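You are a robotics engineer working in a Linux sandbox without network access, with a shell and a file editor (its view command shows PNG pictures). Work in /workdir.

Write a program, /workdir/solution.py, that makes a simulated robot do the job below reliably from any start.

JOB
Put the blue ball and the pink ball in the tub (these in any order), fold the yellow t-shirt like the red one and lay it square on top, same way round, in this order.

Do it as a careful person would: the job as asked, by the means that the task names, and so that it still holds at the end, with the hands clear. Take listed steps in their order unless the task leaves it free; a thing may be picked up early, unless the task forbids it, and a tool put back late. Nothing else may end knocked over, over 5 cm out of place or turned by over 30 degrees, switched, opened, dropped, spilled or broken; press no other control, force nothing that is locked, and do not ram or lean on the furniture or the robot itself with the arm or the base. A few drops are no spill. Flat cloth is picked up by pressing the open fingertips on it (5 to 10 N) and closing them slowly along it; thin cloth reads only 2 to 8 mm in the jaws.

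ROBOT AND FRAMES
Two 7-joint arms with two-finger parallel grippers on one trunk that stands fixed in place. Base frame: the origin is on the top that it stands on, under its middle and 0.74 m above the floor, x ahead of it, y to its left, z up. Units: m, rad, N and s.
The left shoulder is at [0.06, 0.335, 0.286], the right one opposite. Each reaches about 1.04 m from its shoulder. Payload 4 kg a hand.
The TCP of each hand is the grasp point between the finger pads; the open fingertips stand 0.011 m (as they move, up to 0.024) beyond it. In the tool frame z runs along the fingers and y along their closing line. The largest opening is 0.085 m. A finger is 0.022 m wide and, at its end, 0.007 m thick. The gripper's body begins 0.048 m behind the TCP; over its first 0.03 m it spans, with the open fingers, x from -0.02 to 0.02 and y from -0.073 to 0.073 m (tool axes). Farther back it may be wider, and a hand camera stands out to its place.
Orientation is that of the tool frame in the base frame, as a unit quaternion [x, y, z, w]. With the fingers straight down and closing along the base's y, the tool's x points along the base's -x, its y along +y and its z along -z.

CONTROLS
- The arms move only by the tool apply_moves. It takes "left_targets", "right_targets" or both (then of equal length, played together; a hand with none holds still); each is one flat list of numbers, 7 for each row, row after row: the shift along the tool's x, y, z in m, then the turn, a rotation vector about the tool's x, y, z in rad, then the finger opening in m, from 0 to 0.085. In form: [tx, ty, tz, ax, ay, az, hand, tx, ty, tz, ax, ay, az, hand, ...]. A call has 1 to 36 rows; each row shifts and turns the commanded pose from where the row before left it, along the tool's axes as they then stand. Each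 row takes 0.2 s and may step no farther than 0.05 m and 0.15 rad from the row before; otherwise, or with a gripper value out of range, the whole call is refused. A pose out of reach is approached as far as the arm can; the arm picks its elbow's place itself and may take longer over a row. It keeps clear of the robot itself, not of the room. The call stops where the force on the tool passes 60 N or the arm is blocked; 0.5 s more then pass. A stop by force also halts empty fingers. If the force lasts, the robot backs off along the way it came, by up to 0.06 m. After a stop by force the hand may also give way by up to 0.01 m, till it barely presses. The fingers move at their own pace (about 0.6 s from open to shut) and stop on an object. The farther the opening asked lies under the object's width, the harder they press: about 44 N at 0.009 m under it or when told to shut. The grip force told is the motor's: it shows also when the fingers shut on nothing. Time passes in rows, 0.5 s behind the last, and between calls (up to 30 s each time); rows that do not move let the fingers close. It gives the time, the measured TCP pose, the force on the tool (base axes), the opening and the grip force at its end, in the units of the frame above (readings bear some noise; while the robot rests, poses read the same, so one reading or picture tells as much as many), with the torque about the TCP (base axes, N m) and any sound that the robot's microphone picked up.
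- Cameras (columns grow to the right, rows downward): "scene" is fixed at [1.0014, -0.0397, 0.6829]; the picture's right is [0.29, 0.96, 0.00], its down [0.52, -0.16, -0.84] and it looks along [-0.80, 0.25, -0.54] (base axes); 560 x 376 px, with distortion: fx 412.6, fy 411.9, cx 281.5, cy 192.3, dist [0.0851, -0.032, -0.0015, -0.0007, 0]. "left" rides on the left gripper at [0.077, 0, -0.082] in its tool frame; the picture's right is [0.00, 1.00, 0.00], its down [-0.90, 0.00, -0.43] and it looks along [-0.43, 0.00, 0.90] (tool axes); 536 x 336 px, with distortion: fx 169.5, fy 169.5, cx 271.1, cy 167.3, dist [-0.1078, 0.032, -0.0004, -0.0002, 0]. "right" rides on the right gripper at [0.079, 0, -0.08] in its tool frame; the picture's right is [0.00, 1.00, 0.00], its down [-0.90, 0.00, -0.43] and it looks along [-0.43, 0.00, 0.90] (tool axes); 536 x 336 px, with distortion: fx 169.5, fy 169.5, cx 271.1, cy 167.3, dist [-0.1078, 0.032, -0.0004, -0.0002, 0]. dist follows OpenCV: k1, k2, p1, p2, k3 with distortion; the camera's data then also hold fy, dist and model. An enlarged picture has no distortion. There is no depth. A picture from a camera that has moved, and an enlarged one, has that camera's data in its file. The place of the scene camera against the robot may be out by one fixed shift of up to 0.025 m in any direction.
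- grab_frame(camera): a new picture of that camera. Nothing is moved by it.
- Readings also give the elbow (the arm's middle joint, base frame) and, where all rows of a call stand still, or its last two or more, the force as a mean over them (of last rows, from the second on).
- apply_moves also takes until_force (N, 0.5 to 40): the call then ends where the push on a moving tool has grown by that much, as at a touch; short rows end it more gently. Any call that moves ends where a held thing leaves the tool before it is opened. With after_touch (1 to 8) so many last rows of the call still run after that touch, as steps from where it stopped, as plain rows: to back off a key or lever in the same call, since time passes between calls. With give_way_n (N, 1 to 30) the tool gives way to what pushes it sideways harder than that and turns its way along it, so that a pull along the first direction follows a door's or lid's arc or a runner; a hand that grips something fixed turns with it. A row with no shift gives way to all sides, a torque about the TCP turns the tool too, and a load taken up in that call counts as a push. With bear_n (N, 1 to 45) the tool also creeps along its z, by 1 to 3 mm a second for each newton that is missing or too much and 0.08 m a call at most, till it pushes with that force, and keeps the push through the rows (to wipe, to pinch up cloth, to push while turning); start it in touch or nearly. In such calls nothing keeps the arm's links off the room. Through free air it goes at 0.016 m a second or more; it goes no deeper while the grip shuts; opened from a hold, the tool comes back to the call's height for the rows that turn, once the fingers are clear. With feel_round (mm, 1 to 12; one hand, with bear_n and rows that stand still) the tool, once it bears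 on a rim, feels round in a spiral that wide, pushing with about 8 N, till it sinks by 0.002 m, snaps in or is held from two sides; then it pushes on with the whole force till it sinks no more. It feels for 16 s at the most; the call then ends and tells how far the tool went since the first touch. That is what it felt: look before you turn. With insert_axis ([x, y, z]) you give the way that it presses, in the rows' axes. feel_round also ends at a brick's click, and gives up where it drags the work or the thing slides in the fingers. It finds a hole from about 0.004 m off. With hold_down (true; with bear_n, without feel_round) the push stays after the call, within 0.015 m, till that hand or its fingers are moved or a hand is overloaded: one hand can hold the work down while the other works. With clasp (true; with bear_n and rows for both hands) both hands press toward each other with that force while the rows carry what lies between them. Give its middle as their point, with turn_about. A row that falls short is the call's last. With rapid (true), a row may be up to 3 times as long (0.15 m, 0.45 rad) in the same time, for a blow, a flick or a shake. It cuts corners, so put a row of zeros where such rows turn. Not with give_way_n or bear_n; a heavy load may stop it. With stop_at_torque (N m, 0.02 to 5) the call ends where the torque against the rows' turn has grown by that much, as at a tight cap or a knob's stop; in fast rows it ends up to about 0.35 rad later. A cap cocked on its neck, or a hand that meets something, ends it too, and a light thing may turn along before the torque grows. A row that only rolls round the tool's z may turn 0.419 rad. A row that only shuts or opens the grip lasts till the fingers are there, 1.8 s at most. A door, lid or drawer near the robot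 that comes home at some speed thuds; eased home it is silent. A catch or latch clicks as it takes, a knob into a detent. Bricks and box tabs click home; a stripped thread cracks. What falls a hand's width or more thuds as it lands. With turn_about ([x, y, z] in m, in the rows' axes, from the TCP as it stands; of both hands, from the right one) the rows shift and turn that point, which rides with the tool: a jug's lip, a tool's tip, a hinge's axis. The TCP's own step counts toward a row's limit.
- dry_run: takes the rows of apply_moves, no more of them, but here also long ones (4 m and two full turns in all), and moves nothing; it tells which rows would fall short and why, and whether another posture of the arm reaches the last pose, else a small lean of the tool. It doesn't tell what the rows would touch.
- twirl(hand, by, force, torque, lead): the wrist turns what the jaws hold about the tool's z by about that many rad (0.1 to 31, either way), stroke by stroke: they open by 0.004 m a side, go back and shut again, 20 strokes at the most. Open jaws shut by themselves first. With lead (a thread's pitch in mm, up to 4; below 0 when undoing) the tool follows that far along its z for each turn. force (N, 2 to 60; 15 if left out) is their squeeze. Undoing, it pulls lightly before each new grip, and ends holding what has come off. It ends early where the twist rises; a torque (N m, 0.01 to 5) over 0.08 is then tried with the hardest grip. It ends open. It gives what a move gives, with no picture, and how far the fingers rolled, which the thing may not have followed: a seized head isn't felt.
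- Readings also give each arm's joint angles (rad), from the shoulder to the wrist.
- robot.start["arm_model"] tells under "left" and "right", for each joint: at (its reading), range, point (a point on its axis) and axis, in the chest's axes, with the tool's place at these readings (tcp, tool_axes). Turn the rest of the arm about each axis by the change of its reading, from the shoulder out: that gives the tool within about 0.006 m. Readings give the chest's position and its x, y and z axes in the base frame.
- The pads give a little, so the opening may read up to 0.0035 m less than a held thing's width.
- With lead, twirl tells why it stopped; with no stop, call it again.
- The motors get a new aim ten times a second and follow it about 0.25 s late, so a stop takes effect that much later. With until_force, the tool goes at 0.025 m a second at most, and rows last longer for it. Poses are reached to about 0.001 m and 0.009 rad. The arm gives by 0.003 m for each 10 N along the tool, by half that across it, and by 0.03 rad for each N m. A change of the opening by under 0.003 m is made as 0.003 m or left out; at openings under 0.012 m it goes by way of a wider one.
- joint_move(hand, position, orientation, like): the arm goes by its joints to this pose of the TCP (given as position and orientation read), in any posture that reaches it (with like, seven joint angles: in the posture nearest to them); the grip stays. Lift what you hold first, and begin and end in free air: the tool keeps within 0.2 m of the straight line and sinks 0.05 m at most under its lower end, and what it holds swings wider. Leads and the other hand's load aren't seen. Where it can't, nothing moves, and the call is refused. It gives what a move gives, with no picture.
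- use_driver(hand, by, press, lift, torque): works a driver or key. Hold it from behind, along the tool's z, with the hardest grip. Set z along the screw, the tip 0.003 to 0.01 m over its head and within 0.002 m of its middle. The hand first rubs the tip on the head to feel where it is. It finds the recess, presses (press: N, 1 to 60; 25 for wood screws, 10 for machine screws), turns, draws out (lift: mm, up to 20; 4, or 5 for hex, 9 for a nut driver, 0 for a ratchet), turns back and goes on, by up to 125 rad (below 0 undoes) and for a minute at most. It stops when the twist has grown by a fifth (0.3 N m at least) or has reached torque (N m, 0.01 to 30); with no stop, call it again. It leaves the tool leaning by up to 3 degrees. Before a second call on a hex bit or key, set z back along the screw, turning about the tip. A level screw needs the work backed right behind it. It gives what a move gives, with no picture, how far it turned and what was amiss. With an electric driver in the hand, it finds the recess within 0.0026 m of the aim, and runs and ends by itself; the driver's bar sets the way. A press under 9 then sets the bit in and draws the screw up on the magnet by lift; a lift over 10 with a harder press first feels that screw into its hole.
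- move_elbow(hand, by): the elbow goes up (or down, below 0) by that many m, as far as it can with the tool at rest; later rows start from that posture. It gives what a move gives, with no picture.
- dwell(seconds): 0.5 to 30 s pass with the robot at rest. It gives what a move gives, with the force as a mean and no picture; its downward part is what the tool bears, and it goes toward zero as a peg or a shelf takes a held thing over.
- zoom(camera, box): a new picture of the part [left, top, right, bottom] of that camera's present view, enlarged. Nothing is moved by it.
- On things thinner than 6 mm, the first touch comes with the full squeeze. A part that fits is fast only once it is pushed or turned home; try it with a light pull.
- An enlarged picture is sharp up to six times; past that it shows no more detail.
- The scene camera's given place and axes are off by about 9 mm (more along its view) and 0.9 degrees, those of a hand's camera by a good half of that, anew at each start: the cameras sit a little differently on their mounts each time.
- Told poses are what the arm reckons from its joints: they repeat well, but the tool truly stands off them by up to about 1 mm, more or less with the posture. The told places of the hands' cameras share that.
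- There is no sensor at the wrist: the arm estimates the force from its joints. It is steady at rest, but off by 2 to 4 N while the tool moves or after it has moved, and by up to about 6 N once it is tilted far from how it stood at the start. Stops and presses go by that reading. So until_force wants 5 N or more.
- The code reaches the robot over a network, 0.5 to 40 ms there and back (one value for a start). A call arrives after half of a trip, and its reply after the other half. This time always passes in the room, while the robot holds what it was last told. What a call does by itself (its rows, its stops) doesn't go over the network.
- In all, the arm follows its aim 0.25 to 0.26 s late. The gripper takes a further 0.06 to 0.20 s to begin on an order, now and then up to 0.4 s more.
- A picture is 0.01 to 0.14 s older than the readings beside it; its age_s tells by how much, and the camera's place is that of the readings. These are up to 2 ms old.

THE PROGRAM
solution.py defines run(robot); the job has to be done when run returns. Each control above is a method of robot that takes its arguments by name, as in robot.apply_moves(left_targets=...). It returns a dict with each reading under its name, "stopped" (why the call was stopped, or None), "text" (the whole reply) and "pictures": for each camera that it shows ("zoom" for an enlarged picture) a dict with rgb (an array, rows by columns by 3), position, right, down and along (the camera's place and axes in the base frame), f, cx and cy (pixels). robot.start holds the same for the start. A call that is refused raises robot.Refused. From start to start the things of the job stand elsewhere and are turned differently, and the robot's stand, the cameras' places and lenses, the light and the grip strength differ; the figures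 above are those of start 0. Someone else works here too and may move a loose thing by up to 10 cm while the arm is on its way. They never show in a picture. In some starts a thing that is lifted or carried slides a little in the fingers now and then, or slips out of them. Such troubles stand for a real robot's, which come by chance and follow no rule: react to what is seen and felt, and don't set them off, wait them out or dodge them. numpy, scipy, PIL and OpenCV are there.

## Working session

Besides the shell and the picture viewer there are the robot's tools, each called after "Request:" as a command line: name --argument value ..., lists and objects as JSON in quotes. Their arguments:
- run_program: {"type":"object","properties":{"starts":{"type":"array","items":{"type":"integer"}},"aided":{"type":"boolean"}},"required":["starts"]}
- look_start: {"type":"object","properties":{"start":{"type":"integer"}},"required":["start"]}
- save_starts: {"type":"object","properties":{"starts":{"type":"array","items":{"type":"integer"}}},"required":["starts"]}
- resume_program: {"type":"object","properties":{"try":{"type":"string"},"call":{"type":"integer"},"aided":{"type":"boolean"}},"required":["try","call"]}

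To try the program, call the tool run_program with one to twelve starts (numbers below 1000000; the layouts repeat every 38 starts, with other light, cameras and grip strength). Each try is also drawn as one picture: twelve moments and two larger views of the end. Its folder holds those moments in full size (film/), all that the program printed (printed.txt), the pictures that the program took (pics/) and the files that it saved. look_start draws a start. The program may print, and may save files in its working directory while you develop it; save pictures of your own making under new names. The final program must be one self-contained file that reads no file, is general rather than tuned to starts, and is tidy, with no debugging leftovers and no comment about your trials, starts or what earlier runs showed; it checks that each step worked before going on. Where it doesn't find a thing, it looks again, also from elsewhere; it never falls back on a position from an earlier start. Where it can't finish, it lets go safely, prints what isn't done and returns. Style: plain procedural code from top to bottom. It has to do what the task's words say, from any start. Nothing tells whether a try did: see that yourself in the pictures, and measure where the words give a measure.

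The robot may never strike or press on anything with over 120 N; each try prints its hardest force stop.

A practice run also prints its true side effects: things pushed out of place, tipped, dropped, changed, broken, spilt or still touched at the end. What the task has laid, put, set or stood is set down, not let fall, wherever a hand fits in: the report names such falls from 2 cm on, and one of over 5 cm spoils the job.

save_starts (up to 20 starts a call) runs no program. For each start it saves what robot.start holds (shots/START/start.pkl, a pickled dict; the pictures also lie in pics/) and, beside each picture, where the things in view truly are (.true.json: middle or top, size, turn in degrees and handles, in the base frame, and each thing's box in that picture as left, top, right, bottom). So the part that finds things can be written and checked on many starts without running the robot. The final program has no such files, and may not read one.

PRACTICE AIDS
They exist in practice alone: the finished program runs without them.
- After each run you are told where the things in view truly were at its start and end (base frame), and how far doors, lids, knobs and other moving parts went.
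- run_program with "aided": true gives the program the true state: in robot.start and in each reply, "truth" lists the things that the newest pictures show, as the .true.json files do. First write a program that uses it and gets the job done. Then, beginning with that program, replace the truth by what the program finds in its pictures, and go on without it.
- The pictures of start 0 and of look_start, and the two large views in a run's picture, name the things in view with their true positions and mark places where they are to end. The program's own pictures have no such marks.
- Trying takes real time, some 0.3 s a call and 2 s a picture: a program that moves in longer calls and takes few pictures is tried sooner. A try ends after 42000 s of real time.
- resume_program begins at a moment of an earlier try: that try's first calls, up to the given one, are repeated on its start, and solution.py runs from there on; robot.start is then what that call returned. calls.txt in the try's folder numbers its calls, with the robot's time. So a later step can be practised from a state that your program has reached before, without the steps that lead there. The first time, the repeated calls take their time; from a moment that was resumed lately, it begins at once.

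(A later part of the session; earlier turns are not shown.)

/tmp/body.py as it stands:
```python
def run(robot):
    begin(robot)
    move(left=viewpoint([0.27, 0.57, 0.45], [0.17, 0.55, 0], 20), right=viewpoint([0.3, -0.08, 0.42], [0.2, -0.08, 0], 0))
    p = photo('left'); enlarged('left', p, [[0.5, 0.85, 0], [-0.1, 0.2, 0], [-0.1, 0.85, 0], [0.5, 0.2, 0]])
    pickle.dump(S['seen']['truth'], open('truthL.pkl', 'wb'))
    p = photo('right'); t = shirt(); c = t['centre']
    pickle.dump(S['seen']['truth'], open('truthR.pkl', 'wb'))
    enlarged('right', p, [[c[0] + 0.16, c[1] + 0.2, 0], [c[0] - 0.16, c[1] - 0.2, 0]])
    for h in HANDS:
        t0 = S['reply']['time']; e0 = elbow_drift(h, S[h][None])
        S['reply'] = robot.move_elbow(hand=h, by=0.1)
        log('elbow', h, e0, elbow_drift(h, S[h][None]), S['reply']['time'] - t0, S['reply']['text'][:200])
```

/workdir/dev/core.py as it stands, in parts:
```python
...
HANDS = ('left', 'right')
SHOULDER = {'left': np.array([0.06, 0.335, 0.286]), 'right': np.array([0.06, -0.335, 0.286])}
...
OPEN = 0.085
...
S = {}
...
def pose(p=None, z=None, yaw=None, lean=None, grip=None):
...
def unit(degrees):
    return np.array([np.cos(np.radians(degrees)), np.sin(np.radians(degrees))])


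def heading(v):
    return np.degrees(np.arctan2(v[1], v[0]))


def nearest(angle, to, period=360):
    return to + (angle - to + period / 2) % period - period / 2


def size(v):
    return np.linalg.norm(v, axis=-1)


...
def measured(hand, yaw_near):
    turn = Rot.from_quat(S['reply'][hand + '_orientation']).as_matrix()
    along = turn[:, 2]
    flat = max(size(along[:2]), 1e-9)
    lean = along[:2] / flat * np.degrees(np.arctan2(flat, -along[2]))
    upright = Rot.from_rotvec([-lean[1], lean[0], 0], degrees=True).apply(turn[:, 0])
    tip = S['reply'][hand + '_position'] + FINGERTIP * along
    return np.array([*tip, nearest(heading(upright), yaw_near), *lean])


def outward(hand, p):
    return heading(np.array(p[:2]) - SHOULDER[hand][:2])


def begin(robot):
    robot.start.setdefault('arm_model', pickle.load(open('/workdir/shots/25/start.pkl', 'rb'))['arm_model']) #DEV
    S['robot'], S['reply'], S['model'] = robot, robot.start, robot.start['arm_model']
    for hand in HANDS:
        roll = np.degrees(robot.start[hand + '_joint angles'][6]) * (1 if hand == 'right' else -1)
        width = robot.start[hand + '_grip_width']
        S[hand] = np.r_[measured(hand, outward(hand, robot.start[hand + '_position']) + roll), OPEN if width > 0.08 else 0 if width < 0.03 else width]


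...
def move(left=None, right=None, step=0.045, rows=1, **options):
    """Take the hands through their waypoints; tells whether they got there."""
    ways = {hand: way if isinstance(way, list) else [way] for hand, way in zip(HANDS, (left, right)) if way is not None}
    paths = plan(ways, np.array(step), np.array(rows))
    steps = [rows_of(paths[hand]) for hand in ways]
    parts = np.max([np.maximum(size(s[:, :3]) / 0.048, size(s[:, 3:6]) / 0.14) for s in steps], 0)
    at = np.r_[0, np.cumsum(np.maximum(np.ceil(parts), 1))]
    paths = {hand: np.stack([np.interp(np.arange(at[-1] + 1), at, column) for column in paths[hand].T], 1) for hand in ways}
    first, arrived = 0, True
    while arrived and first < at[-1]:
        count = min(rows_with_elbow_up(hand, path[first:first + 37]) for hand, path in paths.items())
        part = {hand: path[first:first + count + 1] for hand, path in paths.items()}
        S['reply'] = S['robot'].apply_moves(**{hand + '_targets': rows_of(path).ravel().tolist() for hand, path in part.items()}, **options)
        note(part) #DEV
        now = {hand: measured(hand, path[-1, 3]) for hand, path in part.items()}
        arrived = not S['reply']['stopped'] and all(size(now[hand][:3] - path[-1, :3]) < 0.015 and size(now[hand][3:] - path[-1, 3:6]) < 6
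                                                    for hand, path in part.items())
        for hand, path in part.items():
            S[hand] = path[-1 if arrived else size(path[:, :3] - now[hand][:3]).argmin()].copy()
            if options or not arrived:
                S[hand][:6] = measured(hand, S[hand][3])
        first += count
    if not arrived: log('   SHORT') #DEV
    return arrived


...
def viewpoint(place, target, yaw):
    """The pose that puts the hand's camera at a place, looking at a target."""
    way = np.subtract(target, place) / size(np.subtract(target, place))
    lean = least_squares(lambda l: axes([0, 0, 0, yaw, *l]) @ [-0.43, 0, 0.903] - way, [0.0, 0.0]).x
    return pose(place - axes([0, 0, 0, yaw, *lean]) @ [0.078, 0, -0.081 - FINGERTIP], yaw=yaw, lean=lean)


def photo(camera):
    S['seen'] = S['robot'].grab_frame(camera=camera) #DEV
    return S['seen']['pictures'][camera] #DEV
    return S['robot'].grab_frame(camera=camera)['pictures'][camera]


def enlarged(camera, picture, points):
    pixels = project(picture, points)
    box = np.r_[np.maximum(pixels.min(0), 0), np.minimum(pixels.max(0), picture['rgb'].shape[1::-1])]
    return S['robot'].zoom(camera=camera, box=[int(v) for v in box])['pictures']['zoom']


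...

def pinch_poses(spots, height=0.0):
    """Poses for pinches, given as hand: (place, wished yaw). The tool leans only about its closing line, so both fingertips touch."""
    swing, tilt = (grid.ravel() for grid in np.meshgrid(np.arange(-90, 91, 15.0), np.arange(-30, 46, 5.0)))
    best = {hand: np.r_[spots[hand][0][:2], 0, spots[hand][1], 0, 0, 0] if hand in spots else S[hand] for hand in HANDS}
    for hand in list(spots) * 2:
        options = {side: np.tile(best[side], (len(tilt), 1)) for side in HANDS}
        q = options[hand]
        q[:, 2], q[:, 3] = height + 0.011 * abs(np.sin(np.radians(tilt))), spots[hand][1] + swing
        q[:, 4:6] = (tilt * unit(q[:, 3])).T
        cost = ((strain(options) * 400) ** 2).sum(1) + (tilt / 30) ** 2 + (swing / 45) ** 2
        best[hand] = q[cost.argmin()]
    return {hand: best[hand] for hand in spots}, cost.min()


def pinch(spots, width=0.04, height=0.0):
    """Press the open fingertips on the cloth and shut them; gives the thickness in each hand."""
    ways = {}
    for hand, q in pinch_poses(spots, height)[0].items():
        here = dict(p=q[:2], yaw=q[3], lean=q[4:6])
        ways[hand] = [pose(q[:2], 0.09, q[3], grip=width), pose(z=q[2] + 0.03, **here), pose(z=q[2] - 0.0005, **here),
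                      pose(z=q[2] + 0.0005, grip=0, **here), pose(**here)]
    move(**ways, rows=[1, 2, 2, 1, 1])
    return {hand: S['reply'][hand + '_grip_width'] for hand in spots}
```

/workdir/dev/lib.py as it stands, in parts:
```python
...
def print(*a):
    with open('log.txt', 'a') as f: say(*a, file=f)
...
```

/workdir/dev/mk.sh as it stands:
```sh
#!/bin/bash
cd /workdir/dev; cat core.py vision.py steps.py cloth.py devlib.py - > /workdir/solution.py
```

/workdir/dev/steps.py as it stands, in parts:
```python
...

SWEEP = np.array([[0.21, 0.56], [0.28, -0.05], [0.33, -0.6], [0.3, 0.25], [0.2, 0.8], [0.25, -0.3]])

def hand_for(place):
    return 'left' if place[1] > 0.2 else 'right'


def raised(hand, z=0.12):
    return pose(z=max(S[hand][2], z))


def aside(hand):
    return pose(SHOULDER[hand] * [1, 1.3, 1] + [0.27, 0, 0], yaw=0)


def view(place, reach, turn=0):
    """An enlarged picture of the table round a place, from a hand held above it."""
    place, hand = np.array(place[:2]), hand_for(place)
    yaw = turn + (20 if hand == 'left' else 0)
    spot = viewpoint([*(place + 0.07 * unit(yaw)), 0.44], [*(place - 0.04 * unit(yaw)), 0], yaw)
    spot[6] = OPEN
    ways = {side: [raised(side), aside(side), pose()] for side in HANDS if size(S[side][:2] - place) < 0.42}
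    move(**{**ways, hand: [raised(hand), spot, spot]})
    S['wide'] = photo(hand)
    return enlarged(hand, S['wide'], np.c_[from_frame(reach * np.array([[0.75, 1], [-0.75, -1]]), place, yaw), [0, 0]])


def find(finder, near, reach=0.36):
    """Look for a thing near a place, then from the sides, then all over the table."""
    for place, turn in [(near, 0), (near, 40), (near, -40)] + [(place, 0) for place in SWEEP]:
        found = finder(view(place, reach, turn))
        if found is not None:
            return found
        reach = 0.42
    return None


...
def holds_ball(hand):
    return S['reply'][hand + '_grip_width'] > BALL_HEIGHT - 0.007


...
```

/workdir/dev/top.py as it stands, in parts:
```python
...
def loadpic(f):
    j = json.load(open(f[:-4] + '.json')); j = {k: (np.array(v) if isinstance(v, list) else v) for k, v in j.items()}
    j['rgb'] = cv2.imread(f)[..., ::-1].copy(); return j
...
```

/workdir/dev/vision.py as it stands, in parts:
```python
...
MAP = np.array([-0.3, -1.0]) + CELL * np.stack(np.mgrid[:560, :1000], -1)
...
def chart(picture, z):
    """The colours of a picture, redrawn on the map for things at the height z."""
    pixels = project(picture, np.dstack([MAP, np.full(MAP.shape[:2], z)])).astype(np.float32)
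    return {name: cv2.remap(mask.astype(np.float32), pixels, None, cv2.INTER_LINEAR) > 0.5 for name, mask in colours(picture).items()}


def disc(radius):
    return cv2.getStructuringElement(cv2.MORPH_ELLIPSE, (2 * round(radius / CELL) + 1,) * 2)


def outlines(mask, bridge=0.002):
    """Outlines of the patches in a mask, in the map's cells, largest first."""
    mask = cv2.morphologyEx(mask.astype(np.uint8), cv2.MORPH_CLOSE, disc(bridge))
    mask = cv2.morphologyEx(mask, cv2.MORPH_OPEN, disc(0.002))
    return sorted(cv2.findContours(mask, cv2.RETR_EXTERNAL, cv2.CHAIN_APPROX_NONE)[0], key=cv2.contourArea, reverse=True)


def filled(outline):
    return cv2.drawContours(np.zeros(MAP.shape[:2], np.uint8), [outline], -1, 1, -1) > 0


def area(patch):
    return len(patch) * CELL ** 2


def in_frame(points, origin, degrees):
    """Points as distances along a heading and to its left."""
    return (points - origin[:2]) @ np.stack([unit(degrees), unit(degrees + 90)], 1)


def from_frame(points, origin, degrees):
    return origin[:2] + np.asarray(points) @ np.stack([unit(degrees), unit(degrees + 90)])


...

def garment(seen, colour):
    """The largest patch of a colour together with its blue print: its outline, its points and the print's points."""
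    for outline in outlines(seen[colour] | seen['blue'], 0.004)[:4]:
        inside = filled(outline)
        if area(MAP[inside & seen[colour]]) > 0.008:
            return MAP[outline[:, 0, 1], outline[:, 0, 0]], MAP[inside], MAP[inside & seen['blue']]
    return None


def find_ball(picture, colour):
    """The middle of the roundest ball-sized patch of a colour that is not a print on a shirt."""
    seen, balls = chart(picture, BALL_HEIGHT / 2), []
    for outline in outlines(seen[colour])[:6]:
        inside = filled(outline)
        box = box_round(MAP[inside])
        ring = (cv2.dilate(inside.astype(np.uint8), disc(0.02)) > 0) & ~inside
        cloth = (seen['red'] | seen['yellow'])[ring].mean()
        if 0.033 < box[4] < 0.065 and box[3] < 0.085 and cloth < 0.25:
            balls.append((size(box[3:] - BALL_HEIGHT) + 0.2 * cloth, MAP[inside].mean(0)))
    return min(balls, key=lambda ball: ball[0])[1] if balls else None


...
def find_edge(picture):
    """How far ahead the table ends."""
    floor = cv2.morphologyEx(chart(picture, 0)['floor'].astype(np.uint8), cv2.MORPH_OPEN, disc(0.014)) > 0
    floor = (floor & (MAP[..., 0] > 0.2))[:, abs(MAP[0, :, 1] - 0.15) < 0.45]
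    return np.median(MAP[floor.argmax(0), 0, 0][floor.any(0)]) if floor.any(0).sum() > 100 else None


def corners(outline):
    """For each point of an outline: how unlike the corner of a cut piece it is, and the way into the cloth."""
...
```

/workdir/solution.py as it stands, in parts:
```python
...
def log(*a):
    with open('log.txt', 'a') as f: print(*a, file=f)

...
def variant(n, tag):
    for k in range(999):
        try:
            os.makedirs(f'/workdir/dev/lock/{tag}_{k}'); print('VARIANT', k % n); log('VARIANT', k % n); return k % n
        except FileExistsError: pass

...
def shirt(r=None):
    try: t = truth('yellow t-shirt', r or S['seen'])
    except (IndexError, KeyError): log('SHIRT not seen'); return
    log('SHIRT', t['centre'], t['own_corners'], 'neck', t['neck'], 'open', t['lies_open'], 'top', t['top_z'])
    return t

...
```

View /workdir/view/a.png

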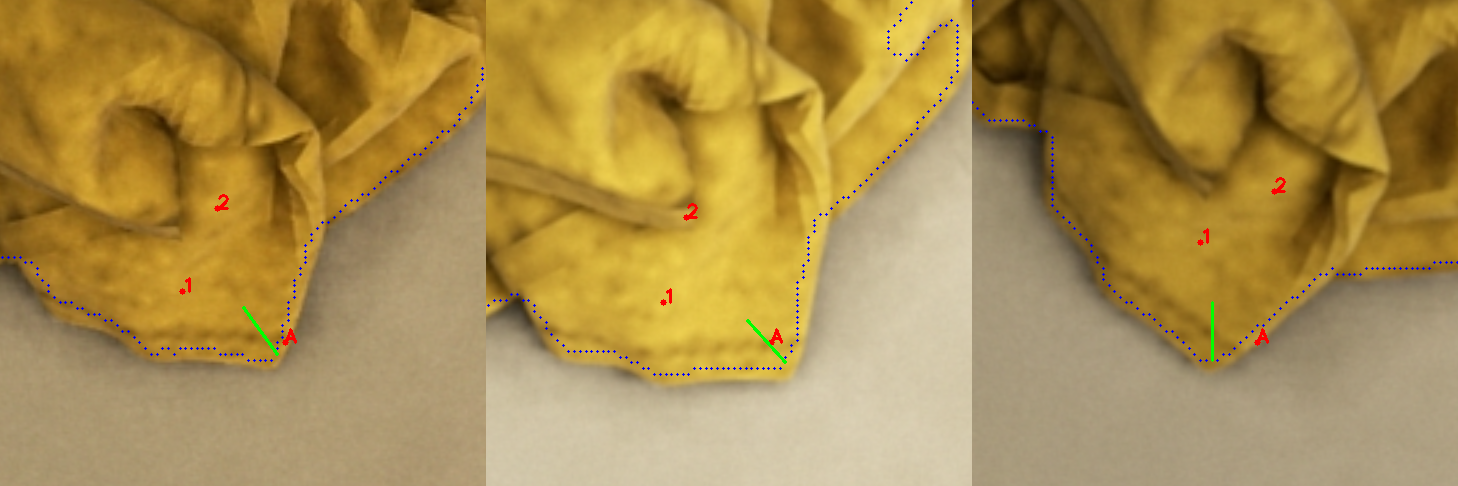

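```bash
cd /workdir/dev; python3 - <<'E'
s=open('steps.py').read()
a=s.index('def view('); b=s.index('def find(finder')
s=s[:a]+'''def view(place, reach, turn=0, hand=None):
    """An enlarged picture of the table round a place, from a hand held above it."""
    place, hand = np.array(place[:2]), hand or hand_for(place)
    yaw = turn + (20 if hand == 'left' else 0)
    spot = viewpoint([*place, 0.48], [*(place - 0.155 * unit(yaw)), 0], yaw)
    spot[6] = OPEN
    ways = {side: [raised(side), aside(side), pose()] for side in HANDS if size(S[side][:2] - place) < 0.42 and not holds_cloth(side)}
    move(**{**ways, hand: [raised(hand), spot, spot]})
    S['wide'] = photo(hand)
    return enlarged(hand, S['wide'], np.c_[from_frame(reach * np.array([[0.7, 1], [0.7, -1], [-0.7, 1], [-0.7, -1]]), place, yaw), np.zeros(4)])


'''+s[b:]
s=s.replace("SWEEP = np.array([[0.21, 0.56],","SWEEP = np.array([[0.24, 0.55],")
open('steps.py','w').write(s)
s=open('vision.py').read()
s=s.replace("""            return MAP[outline[:, 0, 1], outline[:, 0, 0]], MAP[inside], MAP[inside & seen['blue']]""","""            inside = cv2.dilate(inside.astype(np.uint8), disc(0.002)) > 0
            outline = outlines(inside)[0][:, 0]
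            return MAP[outline[:, 1], outline[:, 0]], MAP[inside], MAP[inside & seen['blue']]""")
a=s.index('def garment'); b=s.index('def find_ball')
s=s[:a]+'''def find_shirt(picture, z=0.005):
    """The yellow shirt: its outline, its patch and the patch of its print."""
    seen = chart(picture, z)
    for outline in outlines((seen['yellow'] | seen['blue']) & (MAP[..., 0] < S['edge'] + 0.02), 0.005)[:4]:
        inside = cv2.dilate(filled(outline).astype(np.uint8), disc(0.002)) > 0
        if area(MAP[inside & seen['yellow']]) > 0.008:
            outline = outlines(inside)[0][:, 0]
            return {'outline': MAP[outline[:, 1], outline[:, 0]], 'patch': MAP[inside], 'print': MAP[inside & seen['blue']]}
    return None


'''+s[b:]
s+='''

def find_hem(shirt):
    """The two corners of the hem, left and right as seen from the collar, if the shirt has such a straight and square end."""
    found = []
    for way in range(0, 360, 5):
        ends = shirt['outline'][[(shirt['outline'] @ unit(way + turn)).argmax() for turn in (45, -45)]]
        width = size(ends[0] - ends[1])
        if 0.25 < width < 0.35:
            u, v = in_frame(shirt['patch'], ends.mean(0), heading(ends[0] - ends[1]) + 90).T
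            inside = (u > 0) & (u < 0.08) & (abs(v) < width / 2)
            flaw = 1 + (area(u[(u < 0.08) & ~inside]) - area(u[inside])) / (0.08 * width)
            found.append((flaw + abs(width - 0.315), ends))
    flaw, ends = min(found, key=lambda hem: hem[0], default=(1, None))
    log('HEM', round(flaw, 2), None if ends is None else np.round(ends, 3).tolist()) #DEV
    return ends if flaw < 0.22 else None
'''
open('vision.py','w').write(s)
s=open('core.py').read()
a=s.index('def pinch(')
s=s[:a]+'''def holds_cloth(hand):
    return S[hand][6] == 0 and S['reply'][hand + '_grip_width'] > 0.0012


def pinch(spots, width=0.04):
    """Press the open fingertips on the cloth and shut them, once more and harder if they come up empty."""
    poses = pinch_poses(spots)[0]
    for depth in (0.0005, 0.002):
        ways = {}
        for hand, q in poses.items():
            here = dict(p=q[:2], yaw=q[3], lean=q[4:6])
            ways[hand] = [raised(hand, 0.03 if size(S[hand][:2] - q[:2]) < 0.02 else 0.11), pose(q[:2], 0.1, q[3], grip=width),
                          pose(z=q[2] + 0.03, **here), pose(z=q[2] - depth, **here), pose(z=q[2] + 0.001 - depth, grip=0, **here), pose(**here)]
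        if not move(**ways, rows=[1, 1, 2, 2, 1, 1]):
            return False
        poses = {hand: q for hand, q in poses.items() if not holds_cloth(hand)}
        if not poses:
            return True
    return False
'''
s=s.replace("def pinch_poses(spots, height=0.0):","def pinch_poses(spots):").replace("= height + 0.011","= 0.011")
open('core.py','w').write(s)
E
cat > cloth.py <<'E'


# ---------------------------------------------------------------- spreading the shirt

def middle():
    """The middle of the free part of the table."""
    return np.array([min(S['edge'] - 0.125, 0.27), -0.02])


def see_shirt():
    place = np.array([S['edge'] / 2 + 0.03, -0.02])
    for turn, shift in ((0, 0), (25, 0.12), (-25, -0.15)):
        found = find_shirt(view(place + [0, shift], 0.39, turn, 'right'))
        shirt() #DEV
        if found is not None:
            return found
    return find(find_shirt, place)


def on_table(place):
    return np.array([min(place[0], S['edge'] - 0.022), place[1]])


def let_go():
    """Lower what the hands hold on to the table, open them and lift them off."""
    hands = [hand for hand in HANDS if S[hand][6] == 0]
    if len(hands) == 2 and holds_cloth('left') != holds_cloth('right'):
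        empty, = (hand for hand in hands if not holds_cloth(hand))
        hands.remove(empty)
        move(**{empty: [pose(grip=0.04), raised(empty), aside(empty)]})
    for hand in hands:
        if holds_cloth(hand) and S[hand][2] > 0.1:
            move(**{hand: pose([middle()[0] + 0.05, np.clip(S[hand][1], -0.25, 0.25)], 0.06)})
    if hands:
        move(**{hand: [pose(on_table(S[hand]), 0.008), pose(grip=0.04), pose(), pose(z=0.11)] for hand in hands}, step=[0.03, 1, 1, 0.04])


def corner_spot(shirt, hand, cost, depth):
    """Where and which way to pinch the best corner that a hand can reach."""
    flaw, inward = corners(shirt['outline'])
    spots = shirt['outline'] + depth * inward
    cost = np.minimum(flaw, 6) + cost + 100 * np.isinf(flaw) + 200 * np.maximum(spots[:, 0] - S['edge'] + 0.025, 0)
    for _ in range(8):
        i = cost.argmin()
        spot = on_table(spots[i]), nearest(heading(inward[i]), outward(hand, spots[i]), 180)
        if pinch_poses({hand: spot})[1] < 12:
            break
        cost[size(spots - spots[i]) < 0.04] += 100
    return spot, heading(inward[i])


def draw_out(shirt, cost):
    """Lift the shirt by one corner till it hangs free, and lay it down drawn out long. The hand keeps hold."""
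    spot, inward = corner_spot(shirt, 'left', cost, 0.013)
    if not pinch({'left': spot}, 0.03):
        return False
    start, end = np.array([0.21, -0.12]), np.array([min(S['edge'] - 0.03, 0.42), 0.32])
    yaw = np.clip(nearest(S['left'][3] + heading(end - start) + S['rel'] - inward, -35), -145, 85)
    way = [pose(z=0.25), pose(start, 0.53, yaw), pose(), pose(start + 0.25 * (end - start), 0.36), pose(start + 0.8 * (end - start), 0.12), pose(end, 0.07)]
    return move(left=way, rows=[1, 1, 4, 1, 1, 1]) and holds_cloth('left')


def pair_heading():
    return nearest(heading(S['left'][:2] - S['right'][:2]), 90)


def carry(way, span, **options):
    """Move both hands, a span apart, through waypoints (their middle, their height, the heading from right to left)."""
    start, ways = pair_heading(), {hand: [] for hand in HANDS}
    marks = np.array([[*(S['left'][:3] + S['right'][:3]) / 2, start]] + [[*place, z, turn] for place, z, turn in way])
    parts = np.maximum(np.ceil(abs(np.diff(marks[:, 3])) / 20), 1)
    for x, y, z, turn in np.transpose([np.interp(np.arange(1, parts.sum() + 1), np.r_[0, np.cumsum(parts)], column) for column in marks.T]):
        for hand, side in zip(HANDS, (1, -1)):
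            ways[hand].append(pose([x, y] + side * span / 2 * unit(turn), z, S[hand][3] + turn - start))
    return move(**ways, **options) and all(holds_cloth(hand) for hand in HANDS)


def share_out(places, yaw, final):
    """Give two places to the hands, with the closing line along yaw + 90, for a carry that ends at a final heading."""
    choices = []
    for left, right in (places, places[::-1]):
        start = nearest(heading(left - right), 90)
        spots = {hand: (place, nearest(yaw, (outward(hand, place) + outward(hand, middle()) - final(start) + start) / 2, 180))
                 for hand, place in zip(HANDS, (left, right))}
        choices.append((pinch_poses(spots)[1] + ((start - 90) / 60) ** 2 + (abs(start - final(start)) > 135), spots))
    return min(choices, key=lambda choice: choice[0])[1]


def lay_from_two_corners():
    """Hang the shirt between the two hands and lay it down towards the robot, so that its lower end lies flat."""
    span = np.clip(size(S['left'][:3] - S['right'][:3]) + 0.01, 0.25, 0.44)
    front = min(S['edge'], 0.47) - 0.045
    here = (S['left'][:2] + S['right'][:2]) / 2
    back = max(front - 0.3, 0.15)
    return (carry([(here, 0.16, pair_heading()), ([front, 0], 0.46, 90)] + [([front, 0], 0.46, 90)] * 3, span)
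            and carry([([front - 0.02, 0], 0.34, 90), ([front - 0.14, 0], 0.23, 90), ([back, 0], 0.06, 90)], span, step=0.035))


def lay_from_hem(hem, turn_over):
    """Hang the shirt from the corners of its hem and draw it flat along the table, collar to the left."""
    across, up = (hem[0] - hem[1]) / size(hem[0] - hem[1]), heading(hem[0] - hem[1]) + 90
    places = [on_table(corner - side * 0.02 * across + 0.022 * unit(up)) for corner, side in zip(hem, (1, -1))]

    def final(start):
        return 180 * ((abs(nearest(up - start, 0) - 90) > 90) != turn_over)

    if not pinch(share_out(places, up + 90, final)):
        return False
    start, turn, x = pair_heading(), final(pair_heading()), middle()[0]
    span, here = max(size(places[0] - places[1]), 0.272), np.mean(places, 0)
    hang = np.array([x + 0.04, 0.18])
    way = [(here + 0.06 * unit(up), 0.14, start), ((here + hang) / 2 + 0.04 * unit(up), 0.36, (2 * start + turn) / 3)] + [(hang, 0.46, turn)] * 4
    return (carry(way, span) and carry([([x + 0.035, 0.15], 0.4, turn), ([x + 0.02, -0.04], 0.16, turn), ([x + 0.005, -0.15], 0.05, turn),
                                        ([x, -0.21], 0.02, turn)], span, step=0.035))
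E
./mk.sh <<'E'
def run(robot):
    begin(robot)
    S['edge'] = 0.47; view([0.26, -0.02], 0.39); S['edge'] = find_edge(S['wide'])
    S['rel'] = (10, 50, 90, 130)[variant(4, 'd')]
    s = see_shirt()
    log('OUT', draw_out(s, 0))
    s = see_shirt(); find_hem(s)
E
cat > fake.py <<'E'
"""a perfect kinematic robot with the least-norm arm, printing the planner's log"""
import sys, pickle, os, numpy as np, re
sys.path.insert(0, '/workdir'); sys.path.insert(0, '/workdir/dev')
import solution as m
from solution import *
class Fake:
    class Refused(Exception): pass
    def __init__(s, k=25):
        s.start = pickle.load(open(f'/workdir/shots/{k}/start.pkl', 'rb')); s.r = dict(s.start); s.r['text'] = 'time'; s.r['stopped'] = None
    def apply_moves(s, **kw):
        s.r = dict(s.r)
        for h in HANDS:
            if h + '_targets' not in kw: continue
            rows = np.reshape(kw[h + '_targets'], (-1, 7)); p = np.array(s.r[h + '_position']); R = Rot.from_quat(s.r[h + '_orientation'])
            assert len(rows) <= 36
            for w in rows:
                assert size(w[:3]) <= 0.05 and size(w[3:6]) <= 0.15, w
                p = p + R.apply(w[:3]); R = R * Rot.from_rotvec(w[3:6])
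            s.r[h + '_position'] = p; s.r[h + '_orientation'] = R.as_quat(); s.r[h + '_grip_width'] = max(rows[-1, 6], 0.004)
        s.r['time'] += 0.2 * len(rows) + 0.5
        return s.r
    def grab_frame(s, camera): return s.start
    def zoom(s, camera, box): return {'pictures': {'zoom': s.start['pictures'][camera]}}
LOG = []
def setup(edge=0.47):
    LOG.clear(); m.log = lambda *a: LOG.append(' '.join(map(str, a)))
    m.rows_with_elbow_up = lambda h, p: len(p) - 1
    S.clear(); begin(Fake()); S['edge'] = edge
    move(left=aside('left'), right=aside('right')); LOG.clear()
def show():
    print(re.sub(r'\n     ', ' ', re.sub(r' err .*| real \d+s', '', '\n'.join(LOG)))); LOG.clear()
def worst():
    w = [(float(a), int(b)) for a, b in re.findall(r'strain ([\d.]+)@(\d+)', '\n'.join(LOG))]; LOG.clear(); return w
E
cat > /tmp/f.py <<'E'
import sys,glob; sys.path.insert(0,'/workdir/dev')
from top import loadpic
from fake import *
for E in (0.47,0.37):
    setup(E); S['rel']=50
    s=find_shirt(loadpic(sorted(glob.glob('/workdir/runs/024_start%d/pics/*zoom.png'%(20 if E>0.4 else 5)))[1]))
    view([0.26,-0.02],0.39); draw_out(s,0); view([0.26,-0.02],0.39); pinch({'right':([0.2,-0.02],60)}); lay_from_two_corners(); let_go(); view([0.26,-0.02],0.39); show()
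    for hem in ([[E-0.03,0.16],[E-0.03,-0.15]],[[0.41,-0.23],[0.1,-0.23]],[[0.14,0.0],[0.38,-0.2]][::-1],[[0.12,0.2],[0.42,0.2]]):
        for flip in (False,True):
            setup(E); view([0.26,-0.02],0.39); LOG.clear(); lay_from_hem(np.array(hem),flip); let_go(); print(hem,flip,round(pair_heading()),worst())
E
python3 /tmp/f.py
```

```text
[t=9.4 n=12 strain 0.000@0]  R [0.197, -0.02, 0.366] yaw 0 lean [8.0, 0.0]
[t=13.9 n=20 strain 0.000@30]  L [0.373, -0.105, 0.004] yaw 35 lean [-16.0, -11.0]
[t=21.6 n=36 strain 0.030@36]  L [0.228, -0.083, 0.473] yaw -66 lean [-18.0, -10.0]
[t=27.5 n=27 strain 0.083@36]  L [0.42, 0.32, 0.07] yaw -66 lean [-16.0, -11.0]
[t=28.6 n=3 strain 0.000@0]  R [0.197, -0.02, 0.366] yaw 0 lean [8.0, 0.0]
[t=32.9 n=19 strain 0.000@0]  R [0.2, -0.02, 0.0] yaw 60 lean [0.0, 0.0]
[t=36.8 n=17 strain 0.000@2]  L [0.425, 0.21, 0.46] yaw -33 lean [-3.0, -3.0] R [0.425, -0.21, 0.46] yaw 93 lean [0.0, 0.0]
[t=40.5 n=16 strain 0.000@0]  L [0.15, 0.21, 0.06] yaw -33 lean [-15.0, 12.0] R [0.15, -0.21, 0.06] yaw 93 lean [-10.0, -15.0]
[t=42.4 n=7 strain 0.000@0]  L [0.15, 0.21, 0.11] yaw -33 lean [-15.0, 12.0] R [0.15, -0.21, 0.11] yaw 93 lean [-10.0, -15.0]
[t=46.5 n=18 strain 0.000@0]  L [0.33, 0.436, 0.286] yaw 0 lean [-7.0, 6.0] R [0.197, -0.02, 0.366] yaw 0 lean [8.0, 0.0]
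[[0.43999999999999995, 0.16], [0.43999999999999995, -0.15]] False 0 [(0.0, 0), (0.0, 11), (0.0, 10), (0.0, 10)]
[[0.43999999999999995, 0.16], [0.43999999999999995, -0.15]] True 180 [(0.0, 0), (0.0, 11), (0.0, 11), (0.0, 32)]
[[0.41, -0.23], [0.1, -0.23]] False 180 [(0.001, 32), (0.0, 11), (0.0, 0), (0.0, 0)]
[[0.41, -0.23], [0.1, -0.23]] True 0 [(0.002, 32), (0.0, 0), (0.0, 0), (0.0, 0), (0.0, 10), (0.0, 10)]
[[0.38, -0.2], [0.14, 0.0]] False 180 [(0.0, 0), (0.0, 11), (0.0, 11), (0.0, 32)]
[[0.38, -0.2], [0.14, 0.0]] True 0 [(0.0, 0), (0.001, 37), (0.0, 7), (0.0, 10)]
[[0.12, 0.2], [0.42, 0.2]] False 0 [(0.002, 37), (0.0, 0), (0.014, 7), (0.036, 7), (0.035, 7), (0.006, 16)]
[[0.12, 0.2], [0.42, 0.2]] True 180 [(0.0, 37), (0.0, 2), (0.0, 0), (0.0, 32)]
[t=9.4 n=12 strain 0.000@0]  R [0.197, -0.02, 0.366] yaw 0 lean [8.0, 0.0]
[t=16.3 n=32 strain 0.000@31]  L [0.235, -0.031, 0.005] yaw -136 lean [-18.0, -17.0]
[t=24.0 n=36 strain 0.068@36]  L [0.222, -0.075, 0.39] yaw -26 lean [-21.0, 5.0]
[t=31.7 n=36 strain 0.098@36]  L [0.233, -0.042, 0.409] yaw 85 lean [-37.0, -38.0]
[t=37.0 n=24 strain 0.077@36]  L [0.34, 0.32, 0.07] yaw 85 lean [-18.0, -17.0]
[t=38.1 n=3 strain 0.000@0]  R [0.197, -0.02, 0.366] yaw 0 lean [8.0, 0.0]
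[t=42.4 n=19 strain 0.000@0]  R [0.2, -0.02, 0.0] yaw 60 lean [0.0, 0.0]
[t=46.3 n=17 strain 0.000@0]  L [0.325, 0.192, 0.46] yaw 107 lean [-4.0, -4.0] R [0.325, -0.192, 0.46] yaw 82 lean [0.0, 0.0]
[t=49.6 n=14 strain 0.000@0]  L [0.15, 0.192, 0.06] yaw 107 lean [-14.0, 9.0] R [0.15, -0.192, 0.06] yaw 82 lean [-8.0, -13.0]
[t=51.5 n=7 strain 0.000@0]  L [0.15, 0.192, 0.11] yaw 107 lean [-15.0, 9.0] R [0.15, -0.192, 0.11] yaw 82 lean [-8.0, -14.0]
[t=56.0 n=20 strain 0.000@7]  L [0.33, 0.436, 0.286] yaw 0 lean [-7.0, 4.0] R [0.197, -0.02, 0.366] yaw 0 lean [8.0, 0.0]
[[0.33999999999999997, 0.16], [0.33999999999999997, -0.15]] False 0 [(0.0, 18), (0.001, 7), (0.0, 7), (0.001, 37)]
[[0.33999999999999997, 0.16], [0.33999999999999997, -0.15]] True 180 [(0.0, 18), (0.001, 37), (0.0, 0), (0.0, 37)]
[[0.41, -0.23], [0.1, -0.23]] False 180 [(0.0, 37), (0.0, 11), (0.0, 32), (0.0, 18)]
[[0.41, -0.23], [0.1, -0.23]] True 0 [(0.001, 37), (0.0, 0), (0.0, 0), (0.001, 7), (0.0, 10), (0.0, 37)]
[[0.38, -0.2], [0.14, 0.0]] False 180 [(0.0, 0), (0.0, 11), (0.0, 32), (0.0, 18)]
[[0.38, -0.2], [0.14, 0.0]] True 0 [(0.0, 0), (0.0, 11), (0.0, 10), (0.0, 10)]
[[0.12, 0.2], [0.42, 0.2]] False 0 [(0.002, 37), (0.0, 0), (0.034, 7), (0.059, 32), (0.21, 17), (0.063, 14)]
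[[0.12, 0.2], [0.42, 0.2]] True 180 [(0.008, 37), (0.0, 11), (0.0, 37), (0.0, 37)]
```

```bash
cd /workdir/dev; python3 - <<'E'
s=open('steps.py').read()
a=s.index('def raised('); b=s.index('def view(')
helpers=s[a:b]; s=s[:a]+s[b:]
open('steps.py','w').write(s)
s=open('core.py').read()
helpers=helpers.replace("return pose(SHOULDER[hand] * [1, 1.3, 1] + [0.27, 0, 0], yaw=0)","return pose(SHOULDER[hand] * [1, 1.3, 1] + [0.3, 0, 0], yaw=0, lean=(0, 0), grip=0.04)")
s=s.replace("def begin(robot):",helpers+"def begin(robot):")
s=s.replace("if hand in spots else S[hand] for hand in HANDS}","if hand in spots else S[hand] if holds_cloth(hand) else aside(hand)\n            for hand in HANDS}")
s=s.replace("""        ways = {}
        for hand, q in poses.items():""","""        ways = {hand: [raised(hand)] + [aside(hand)] * 5 for hand in HANDS if not holds_cloth(hand)}
        for hand, q in poses.items():""")
open('core.py','w').write(s)
s=open('cloth.py').read()
s=s.replace("""        spot = on_table(spots[i]), nearest(heading(inward[i]), outward(hand, spots[i]), 180)
        if pinch_poses({hand: spot})[1] < 12:""","""        if pinch_poses({hand: (on_table(spots[i]), nearest(heading(inward[i]), outward(hand, spots[i]), 180))})[1] < 12:""")
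s=s.replace("return spot, heading(inward[i])","return on_table(spots[i]), heading(inward[i])")
s=s.replace("""    spot, inward = corner_spot(shirt, 'left', cost, 0.013)
    if not pinch({'left': spot}, 0.03):
        return False
    start, end = np.array([0.21, -0.12]), np.array([min(S['edge'] - 0.03, 0.42), 0.32])
    yaw = np.clip(nearest(S['left'][3] + heading(end - start) + S['rel'] - inward, -35), -145, 85)
""","""    place, inward = corner_spot(shirt, 'left', cost, 0.013)
    start, end = np.array([0.21, -0.12]), np.array([min(S['edge'] - 0.03, 0.42), 0.32])
    twist = nearest(heading(end - start) + S['rel'] - inward, 0)
    if not pinch({'left': (place, nearest(inward, -45 - twist / 2, 180))}, 0.03):
        return False
    yaw = np.clip(S['left'][3] + twist, -145, 75)
""")
s=s.replace("""            ways[hand].append(pose([x, y] + side * span / 2 * unit(turn), z, S[hand][3] + turn - start))""","""            place = [x, y] + side * span / 2 * unit(turn)
            ways[hand].append(pose(place, z, np.clip(S[hand][3] + turn - start, *outward(hand, place) + np.array([-135, 135]))))""")
open('cloth.py','w').write(s)
E
awk '/^def run/{f=1} f' ../solution.py > /tmp/body.py; ./mk.sh < /tmp/body.py; python3 /tmp/f.py | grep -v "strain 0.00" | grep -v ": *$" | cut -c1-170 | grep -E "strain|0\.0[1-9]|0\.[1-9][0-9]*, [0-9]+\)"
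```

```text
(no output)
```

Request:
run_program --starts '[0,1,3,4,6,8,9,11]' --aided true

```text
start 0: the program ran to its end; ended at 30 s after 12 calls; force stops 0; side effects: ld tee is still touched; picture: runs/026_start0/film.png
truly, at the start (base frame, m): blue ball middle [0.358, 0.517, 0.024], turned 163.0 degrees; tub top [0.361, 0.664, 0.004], turned 86.0 degrees; pink ball middle [0.341, 0.338, 0.024], turned 61.0 degrees; yellow t-shirt middle [0.253, -0.112, 0.029], its own corners (two of the hem, then the upper outer ends) [[0.327, -0.099, 0.002], [0.299, -0.085, 0.001], [0.194, -0.132, 0.001], [0.349, -0.065, 0.002]], the middle of its top edge [0.314, -0.146, 0.036], 23% lying open; tub middle [0.361, 0.664, 0.015], turned 86.0 degrees; folded red t-shirt middle [0.133, 0.515, 0.031], turned 104.0 degrees; folded green t-shirt middle [0.123, 0.502, 0.01], turned 101.0 degrees
truly, at the end (base frame, m): blue ball middle [0.358, 0.517, 0.024], turned 163.0 degrees; tub top [0.361, 0.664, 0.004], turned 86.0 degrees; pink ball middle [0.341, 0.338, 0.024], turned 61.0 degrees; yellow t-shirt middle [0.299, 0.092, 0.017], its own corners (two of the hem, then the upper outer ends) [[0.215, 0.043, 0.025], [0.183, -0.083, 0.009], [0.28, -0.071, 0.001], [0.401, 0.323, 0.06]], the middle of its top edge [0.262, 0.147, 0.005], 35% lying open; folded red t-shirt middle [0.133, 0.515, 0.031], turned 104.0 degrees; folded green t-shirt middle [0.123, 0.502, 0.01], turned 101.0 degrees; tub middle [0.361, 0.664, 0.015], turned 86.0 degrees
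VARIANT 2

start 1: the program ran to its end; ended at 33 s after 13 calls; force stops 0; side effects: ld tee is still touched; picture: runs/026_start1/film.png
truly, at the start (base frame, m): blue ball middle [0.381, 0.568, 0.024], turned 170.0 degrees; tub top [0.317, 0.729, 0.004], turned 67.0 degrees; pink ball middle [0.405, 0.388, 0.024], turned -47.0 degrees; yellow t-shirt middle [0.231, -0.059, 0.029], its own corners (two of the hem, then the upper outer ends) [[0.301, -0.031, 0.002], [0.271, -0.023, 0.001], [0.178, -0.091, 0.001], [0.315, 0.007, 0.002]], the middle of its top edge [0.298, -0.08, 0.036], 22% lying open; tub middle [0.317, 0.729, 0.015], turned 67.0 degrees; folded red t-shirt middle [0.082, 0.63, 0.031], turned 117.0 degrees; folded green t-shirt middle [0.075, 0.625, 0.01], turned 115.0 degrees
truly, at the end (base frame, m): blue ball middle [0.381, 0.568, 0.024], turned 170.0 degrees; tub top [0.317, 0.729, 0.004], turned 67.0 degrees; pink ball middle [0.405, 0.388, 0.024], turned -47.0 degrees; yellow t-shirt middle [0.336, 0.119, 0.02], its own corners (two of the hem, then the upper outer ends) [[0.241, 0.09, 0.039], [0.23, -0.062, 0.011], [0.318, -0.027, 0.001], [0.42, 0.309, 0.063]], the middle of its top edge [0.333, 0.174, 0.002], 36% lying open; tub middle [0.317, 0.729, 0.015], turned 67.0 degrees
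VARIANT 0

start 3: the program ran to its end; ended at 36 s after 15 calls; force stops 0; side effects: ld tee is still touched; picture: runs/026_start3/film.png
truly, at the start (base frame, m): blue ball middle [0.34, 0.367, 0.024], turned -53.0 degrees; tub top [0.353, 0.754, 0.004], turned 86.0 degrees; pink ball middle [0.276, 0.611, 0.024], turned -19.0 degrees; yellow t-shirt middle [0.245, -0.002, 0.029], its own corners (two of the hem, then the upper outer ends) [[0.32, 0.009, 0.002], [0.293, 0.024, 0.001], [0.186, -0.021, 0.001], [0.343, 0.042, 0.002]], the middle of its top edge [0.306, -0.038, 0.036], 22% lying open; folded red t-shirt middle [0.087, 0.664, 0.031], turned 81.0 degrees; tub middle [0.353, 0.754, 0.015], turned 86.0 degrees; folded green t-shirt middle [0.077, 0.668, 0.01], turned 79.0 degrees
truly, at the end (base frame, m): blue ball middle [0.34, 0.367, 0.024], turned -53.0 degrees; tub top [0.353, 0.754, 0.004], turned 86.0 degrees; pink ball middle [0.276, 0.611, 0.024], turned -19.0 degrees; yellow t-shirt middle [0.312, 0.122, 0.02], its own corners (two of the hem, then the upper outer ends) [[0.235, 0.074, 0.038], [0.229, -0.072, 0.002], [0.278, -0.053, 0.001], [0.417, 0.324, 0.063]], the middle of its top edge [0.312, 0.157, 0.002], 36% lying open; tub middle [0.353, 0.754, 0.015], turned 86.0 degrees
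VARIANT 1

start 4: the program ran to its end; ended at 31 s after 13 calls; force stops 0; side effects: ld tee is still touched; picture: runs/026_start4/film.png
truly, at the start (base frame, m): blue ball middle [0.387, 0.309, 0.024], turned 157.0 degrees; tub top [0.373, 0.715, 0.004], turned 96.0 degrees; pink ball middle [0.318, 0.453, 0.024], turned 32.0 degrees; yellow t-shirt middle [0.199, -0.041, 0.029], its own corners (two of the hem, then the upper outer ends) [[0.275, -0.041, 0.002], [0.25, -0.022, 0.001], [0.138, -0.051, 0.001], [0.302, -0.011, 0.002]], the middle of its top edge [0.254, -0.085, 0.036], 23% lying open; tub middle [0.373, 0.715, 0.015], turned 96.0 degrees; folded red t-shirt middle [0.133, 0.681, 0.031], turned 82.0 degrees; folded green t-shirt middle [0.123, 0.685, 0.01], turned 79.0 degrees
truly, at the end (base frame, m): blue ball middle [0.387, 0.309, 0.024], turned 157.0 degrees; tub top [0.373, 0.715, 0.004], turned 96.0 degrees; pink ball middle [0.318, 0.453, 0.024], turned 32.0 degrees; yellow t-shirt middle [0.302, 0.103, 0.026], its own corners (two of the hem, then the upper outer ends) [[0.375, 0.035, 0.002], [0.298, -0.095, 0.002], [0.256, 0.006, 0.001], [0.419, 0.319, 0.077]], the middle of its top edge [0.268, 0.156, 0.008], 34% lying open; tub middle [0.373, 0.715, 0.015], turned 96.0 degrees
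VARIANT 3

start 6: the program ran to its end; ended at 32 s after 12 calls; force stops 0; side effects: ld tee is still touched; picture: runs/026_start6/film.png
truly, at the start (base frame, m): blue ball middle [0.408, 0.443, 0.024], turned 17.0 degrees; tub top [0.418, 0.65, 0.004], turned -97.0 degrees; pink ball middle [0.287, 0.31, 0.024], turned -44.0 degrees; yellow t-shirt middle [0.257, -0.053, 0.029], its own corners (two of the hem, then the upper outer ends) [[0.324, -0.019, 0.002], [0.293, -0.013, 0.001], [0.206, -0.089, 0.001], [0.335, 0.02, 0.002]], the middle of its top edge [0.325, -0.068, 0.036], 22% lying open; tub middle [0.418, 0.65, 0.015], turned -97.0 degrees; folded red t-shirt middle [0.226, 0.658, 0.031], turned 88.0 degrees; folded green t-shirt middle [0.216, 0.656, 0.01], turned 86.0 degrees
truly, at the end (base frame, m): blue ball middle [0.408, 0.443, 0.024], turned 17.0 degrees; tub top [0.418, 0.65, 0.004], turned -97.0 degrees; pink ball middle [0.287, 0.31, 0.024], turned -44.0 degrees; yellow t-shirt middle [0.339, 0.114, 0.019], its own corners (two of the hem, then the upper outer ends) [[0.231, 0.086, 0.022], [0.222, -0.068, 0.003], [0.336, -0.053, 0.001], [0.42, 0.322, 0.069]], the middle of its top edge [0.323, 0.17, 0.001], 36% lying open; tub middle [0.418, 0.65, 0.015], turned -97.0 degrees; folded red t-shirt middle [0.226, 0.658, 0.031], turned 88.0 degrees; folded green t-shirt middle [0.216, 0.656, 0.01], turned 86.0 degrees
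VARIANT 0

start 8: the program ran to its end; ended at 31 s after 12 calls; force stops 0; side effects: ld tee is still touched; picture: runs/026_start8/film.png
truly, at the start (base frame, m): blue ball middle [0.395, 0.614, 0.024], turned 82.0 degrees; tub top [0.332, 0.747, 0.004], turned 85.0 degrees; pink ball middle [0.411, 0.338, 0.024], turned -4.0 degrees; yellow t-shirt middle [0.295, -0.08, 0.029], its own corners (two of the hem, then the upper outer ends) [[0.36, -0.042, 0.002], [0.329, -0.038, 0.001], [0.247, -0.12, 0.001], [0.368, -0.002, 0.002]], the middle of its top edge [0.364, -0.091, 0.036], 22% lying open; folded red t-shirt middle [0.196, 0.532, 0.031], turned 83.0 degrees; folded green t-shirt middle [0.186, 0.536, 0.01], turned 80.0 degrees; tub middle [0.332, 0.747, 0.015], turned 85.0 degrees
truly, at the end (base frame, m): blue ball middle [0.395, 0.614, 0.024], turned 82.0 degrees; tub top [0.332, 0.747, 0.004], turned 85.0 degrees; pink ball middle [0.411, 0.338, 0.024], turned -4.0 degrees; yellow t-shirt middle [0.316, 0.131, 0.019], its own corners (two of the hem, then the upper outer ends) [[0.227, 0.097, 0.035], [0.186, -0.046, 0.006], [0.287, -0.049, 0.001], [0.429, 0.312, 0.064]], the middle of its top edge [0.318, 0.189, 0.002], 37% lying open; folded red t-shirt middle [0.196, 0.532, 0.031], turned 83.0 degrees; folded green t-shirt middle [0.186, 0.536, 0.01], turned 80.0 degrees; tub middle [0.332, 0.747, 0.015], turned 85.0 degrees
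VARIANT 1

start 9: the program ran to its end; ended at 30 s after 12 calls; force stops 0; side effects: ld tee is still touched; picture: runs/026_start9/film.png
truly, at the start (base frame, m): blue ball middle [0.282, 0.327, 0.024], turned 168.0 degrees; tub top [0.356, 0.698, 0.004], turned 58.0 degrees; pink ball middle [0.439, 0.412, 0.024], turned 171.0 degrees; yellow t-shirt middle [0.208, -0.072, 0.029], its own corners (two of the hem, then the upper outer ends) [[0.284, -0.074, 0.002], [0.259, -0.054, 0.001], [0.147, -0.08, 0.001], [0.311, -0.044, 0.002]], the middle of its top edge [0.261, -0.118, 0.036], 22% lying open; tub middle [0.356, 0.698, 0.015], turned 58.0 degrees; folded red t-shirt middle [0.127, 0.591, 0.031], turned 119.0 degrees; folded green t-shirt middle [0.12, 0.587, 0.01], turned 116.0 degrees
truly, at the end (base frame, m): blue ball middle [0.282, 0.327, 0.024], turned 168.0 degrees; tub top [0.356, 0.698, 0.004], turned 58.0 degrees; pink ball middle [0.439, 0.412, 0.024], turned 171.0 degrees; yellow t-shirt middle [0.302, 0.118, 0.019], its own corners (two of the hem, then the upper outer ends) [[0.229, 0.065, 0.031], [0.182, -0.068, 0.007], [0.301, -0.059, 0.003], [0.428, 0.317, 0.068]], the middle of its top edge [0.303, 0.169, 0.002], 38% lying open; tub middle [0.356, 0.698, 0.015], turned 58.0 degrees; folded green t-shirt middle [0.12, 0.587, 0.01], turned 116.0 degrees; folded red t-shirt middle [0.127, 0.591, 0.031], turned 119.0 degrees
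VARIANT 2

start 11: the program ran to its end; ended at 28 s after 11 calls; force stops 0; side effects: ld tee is still touched; picture: runs/026_start11/film.png
truly, at the start (base frame, m): blue ball middle [0.404, 0.588, 0.024], turned 148.0 degrees; tub top [0.346, 0.729, 0.004], turned 76.0 degrees; pink ball middle [0.256, 0.378, 0.024], turned -97.0 degrees; yellow t-shirt middle [0.206, 0.005, 0.029], its own corners (two of the hem, then the upper outer ends) [[0.281, 0.015, 0.002], [0.254, 0.03, 0.001], [0.147, -0.013, 0.001], [0.304, 0.049, 0.002]], the middle of its top edge [0.266, -0.032, 0.036], 23% lying open; tub middle [0.346, 0.729, 0.015], turned 76.0 degrees; folded red t-shirt middle [0.12, 0.671, 0.031], turned 81.0 degrees; folded green t-shirt middle [0.11, 0.674, 0.01], turned 78.0 degrees
truly, at the end (base frame, m): blue ball middle [0.404, 0.588, 0.024], turned 148.0 degrees; tub top [0.346, 0.729, 0.004], turned 76.0 degrees; pink ball middle [0.256, 0.378, 0.024], turned -97.0 degrees; yellow t-shirt middle [0.298, 0.088, 0.018], its own corners (two of the hem, then the upper outer ends) [[0.233, 0.038, 0.026], [0.22, -0.106, 0.003], [0.251, -0.059, 0.003], [0.42, 0.319, 0.063]], the middle of its top edge [0.299, 0.145, 0.002], 37% lying open; tub middle [0.346, 0.729, 0.015], turned 76.0 degrees
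VARIANT 3
```

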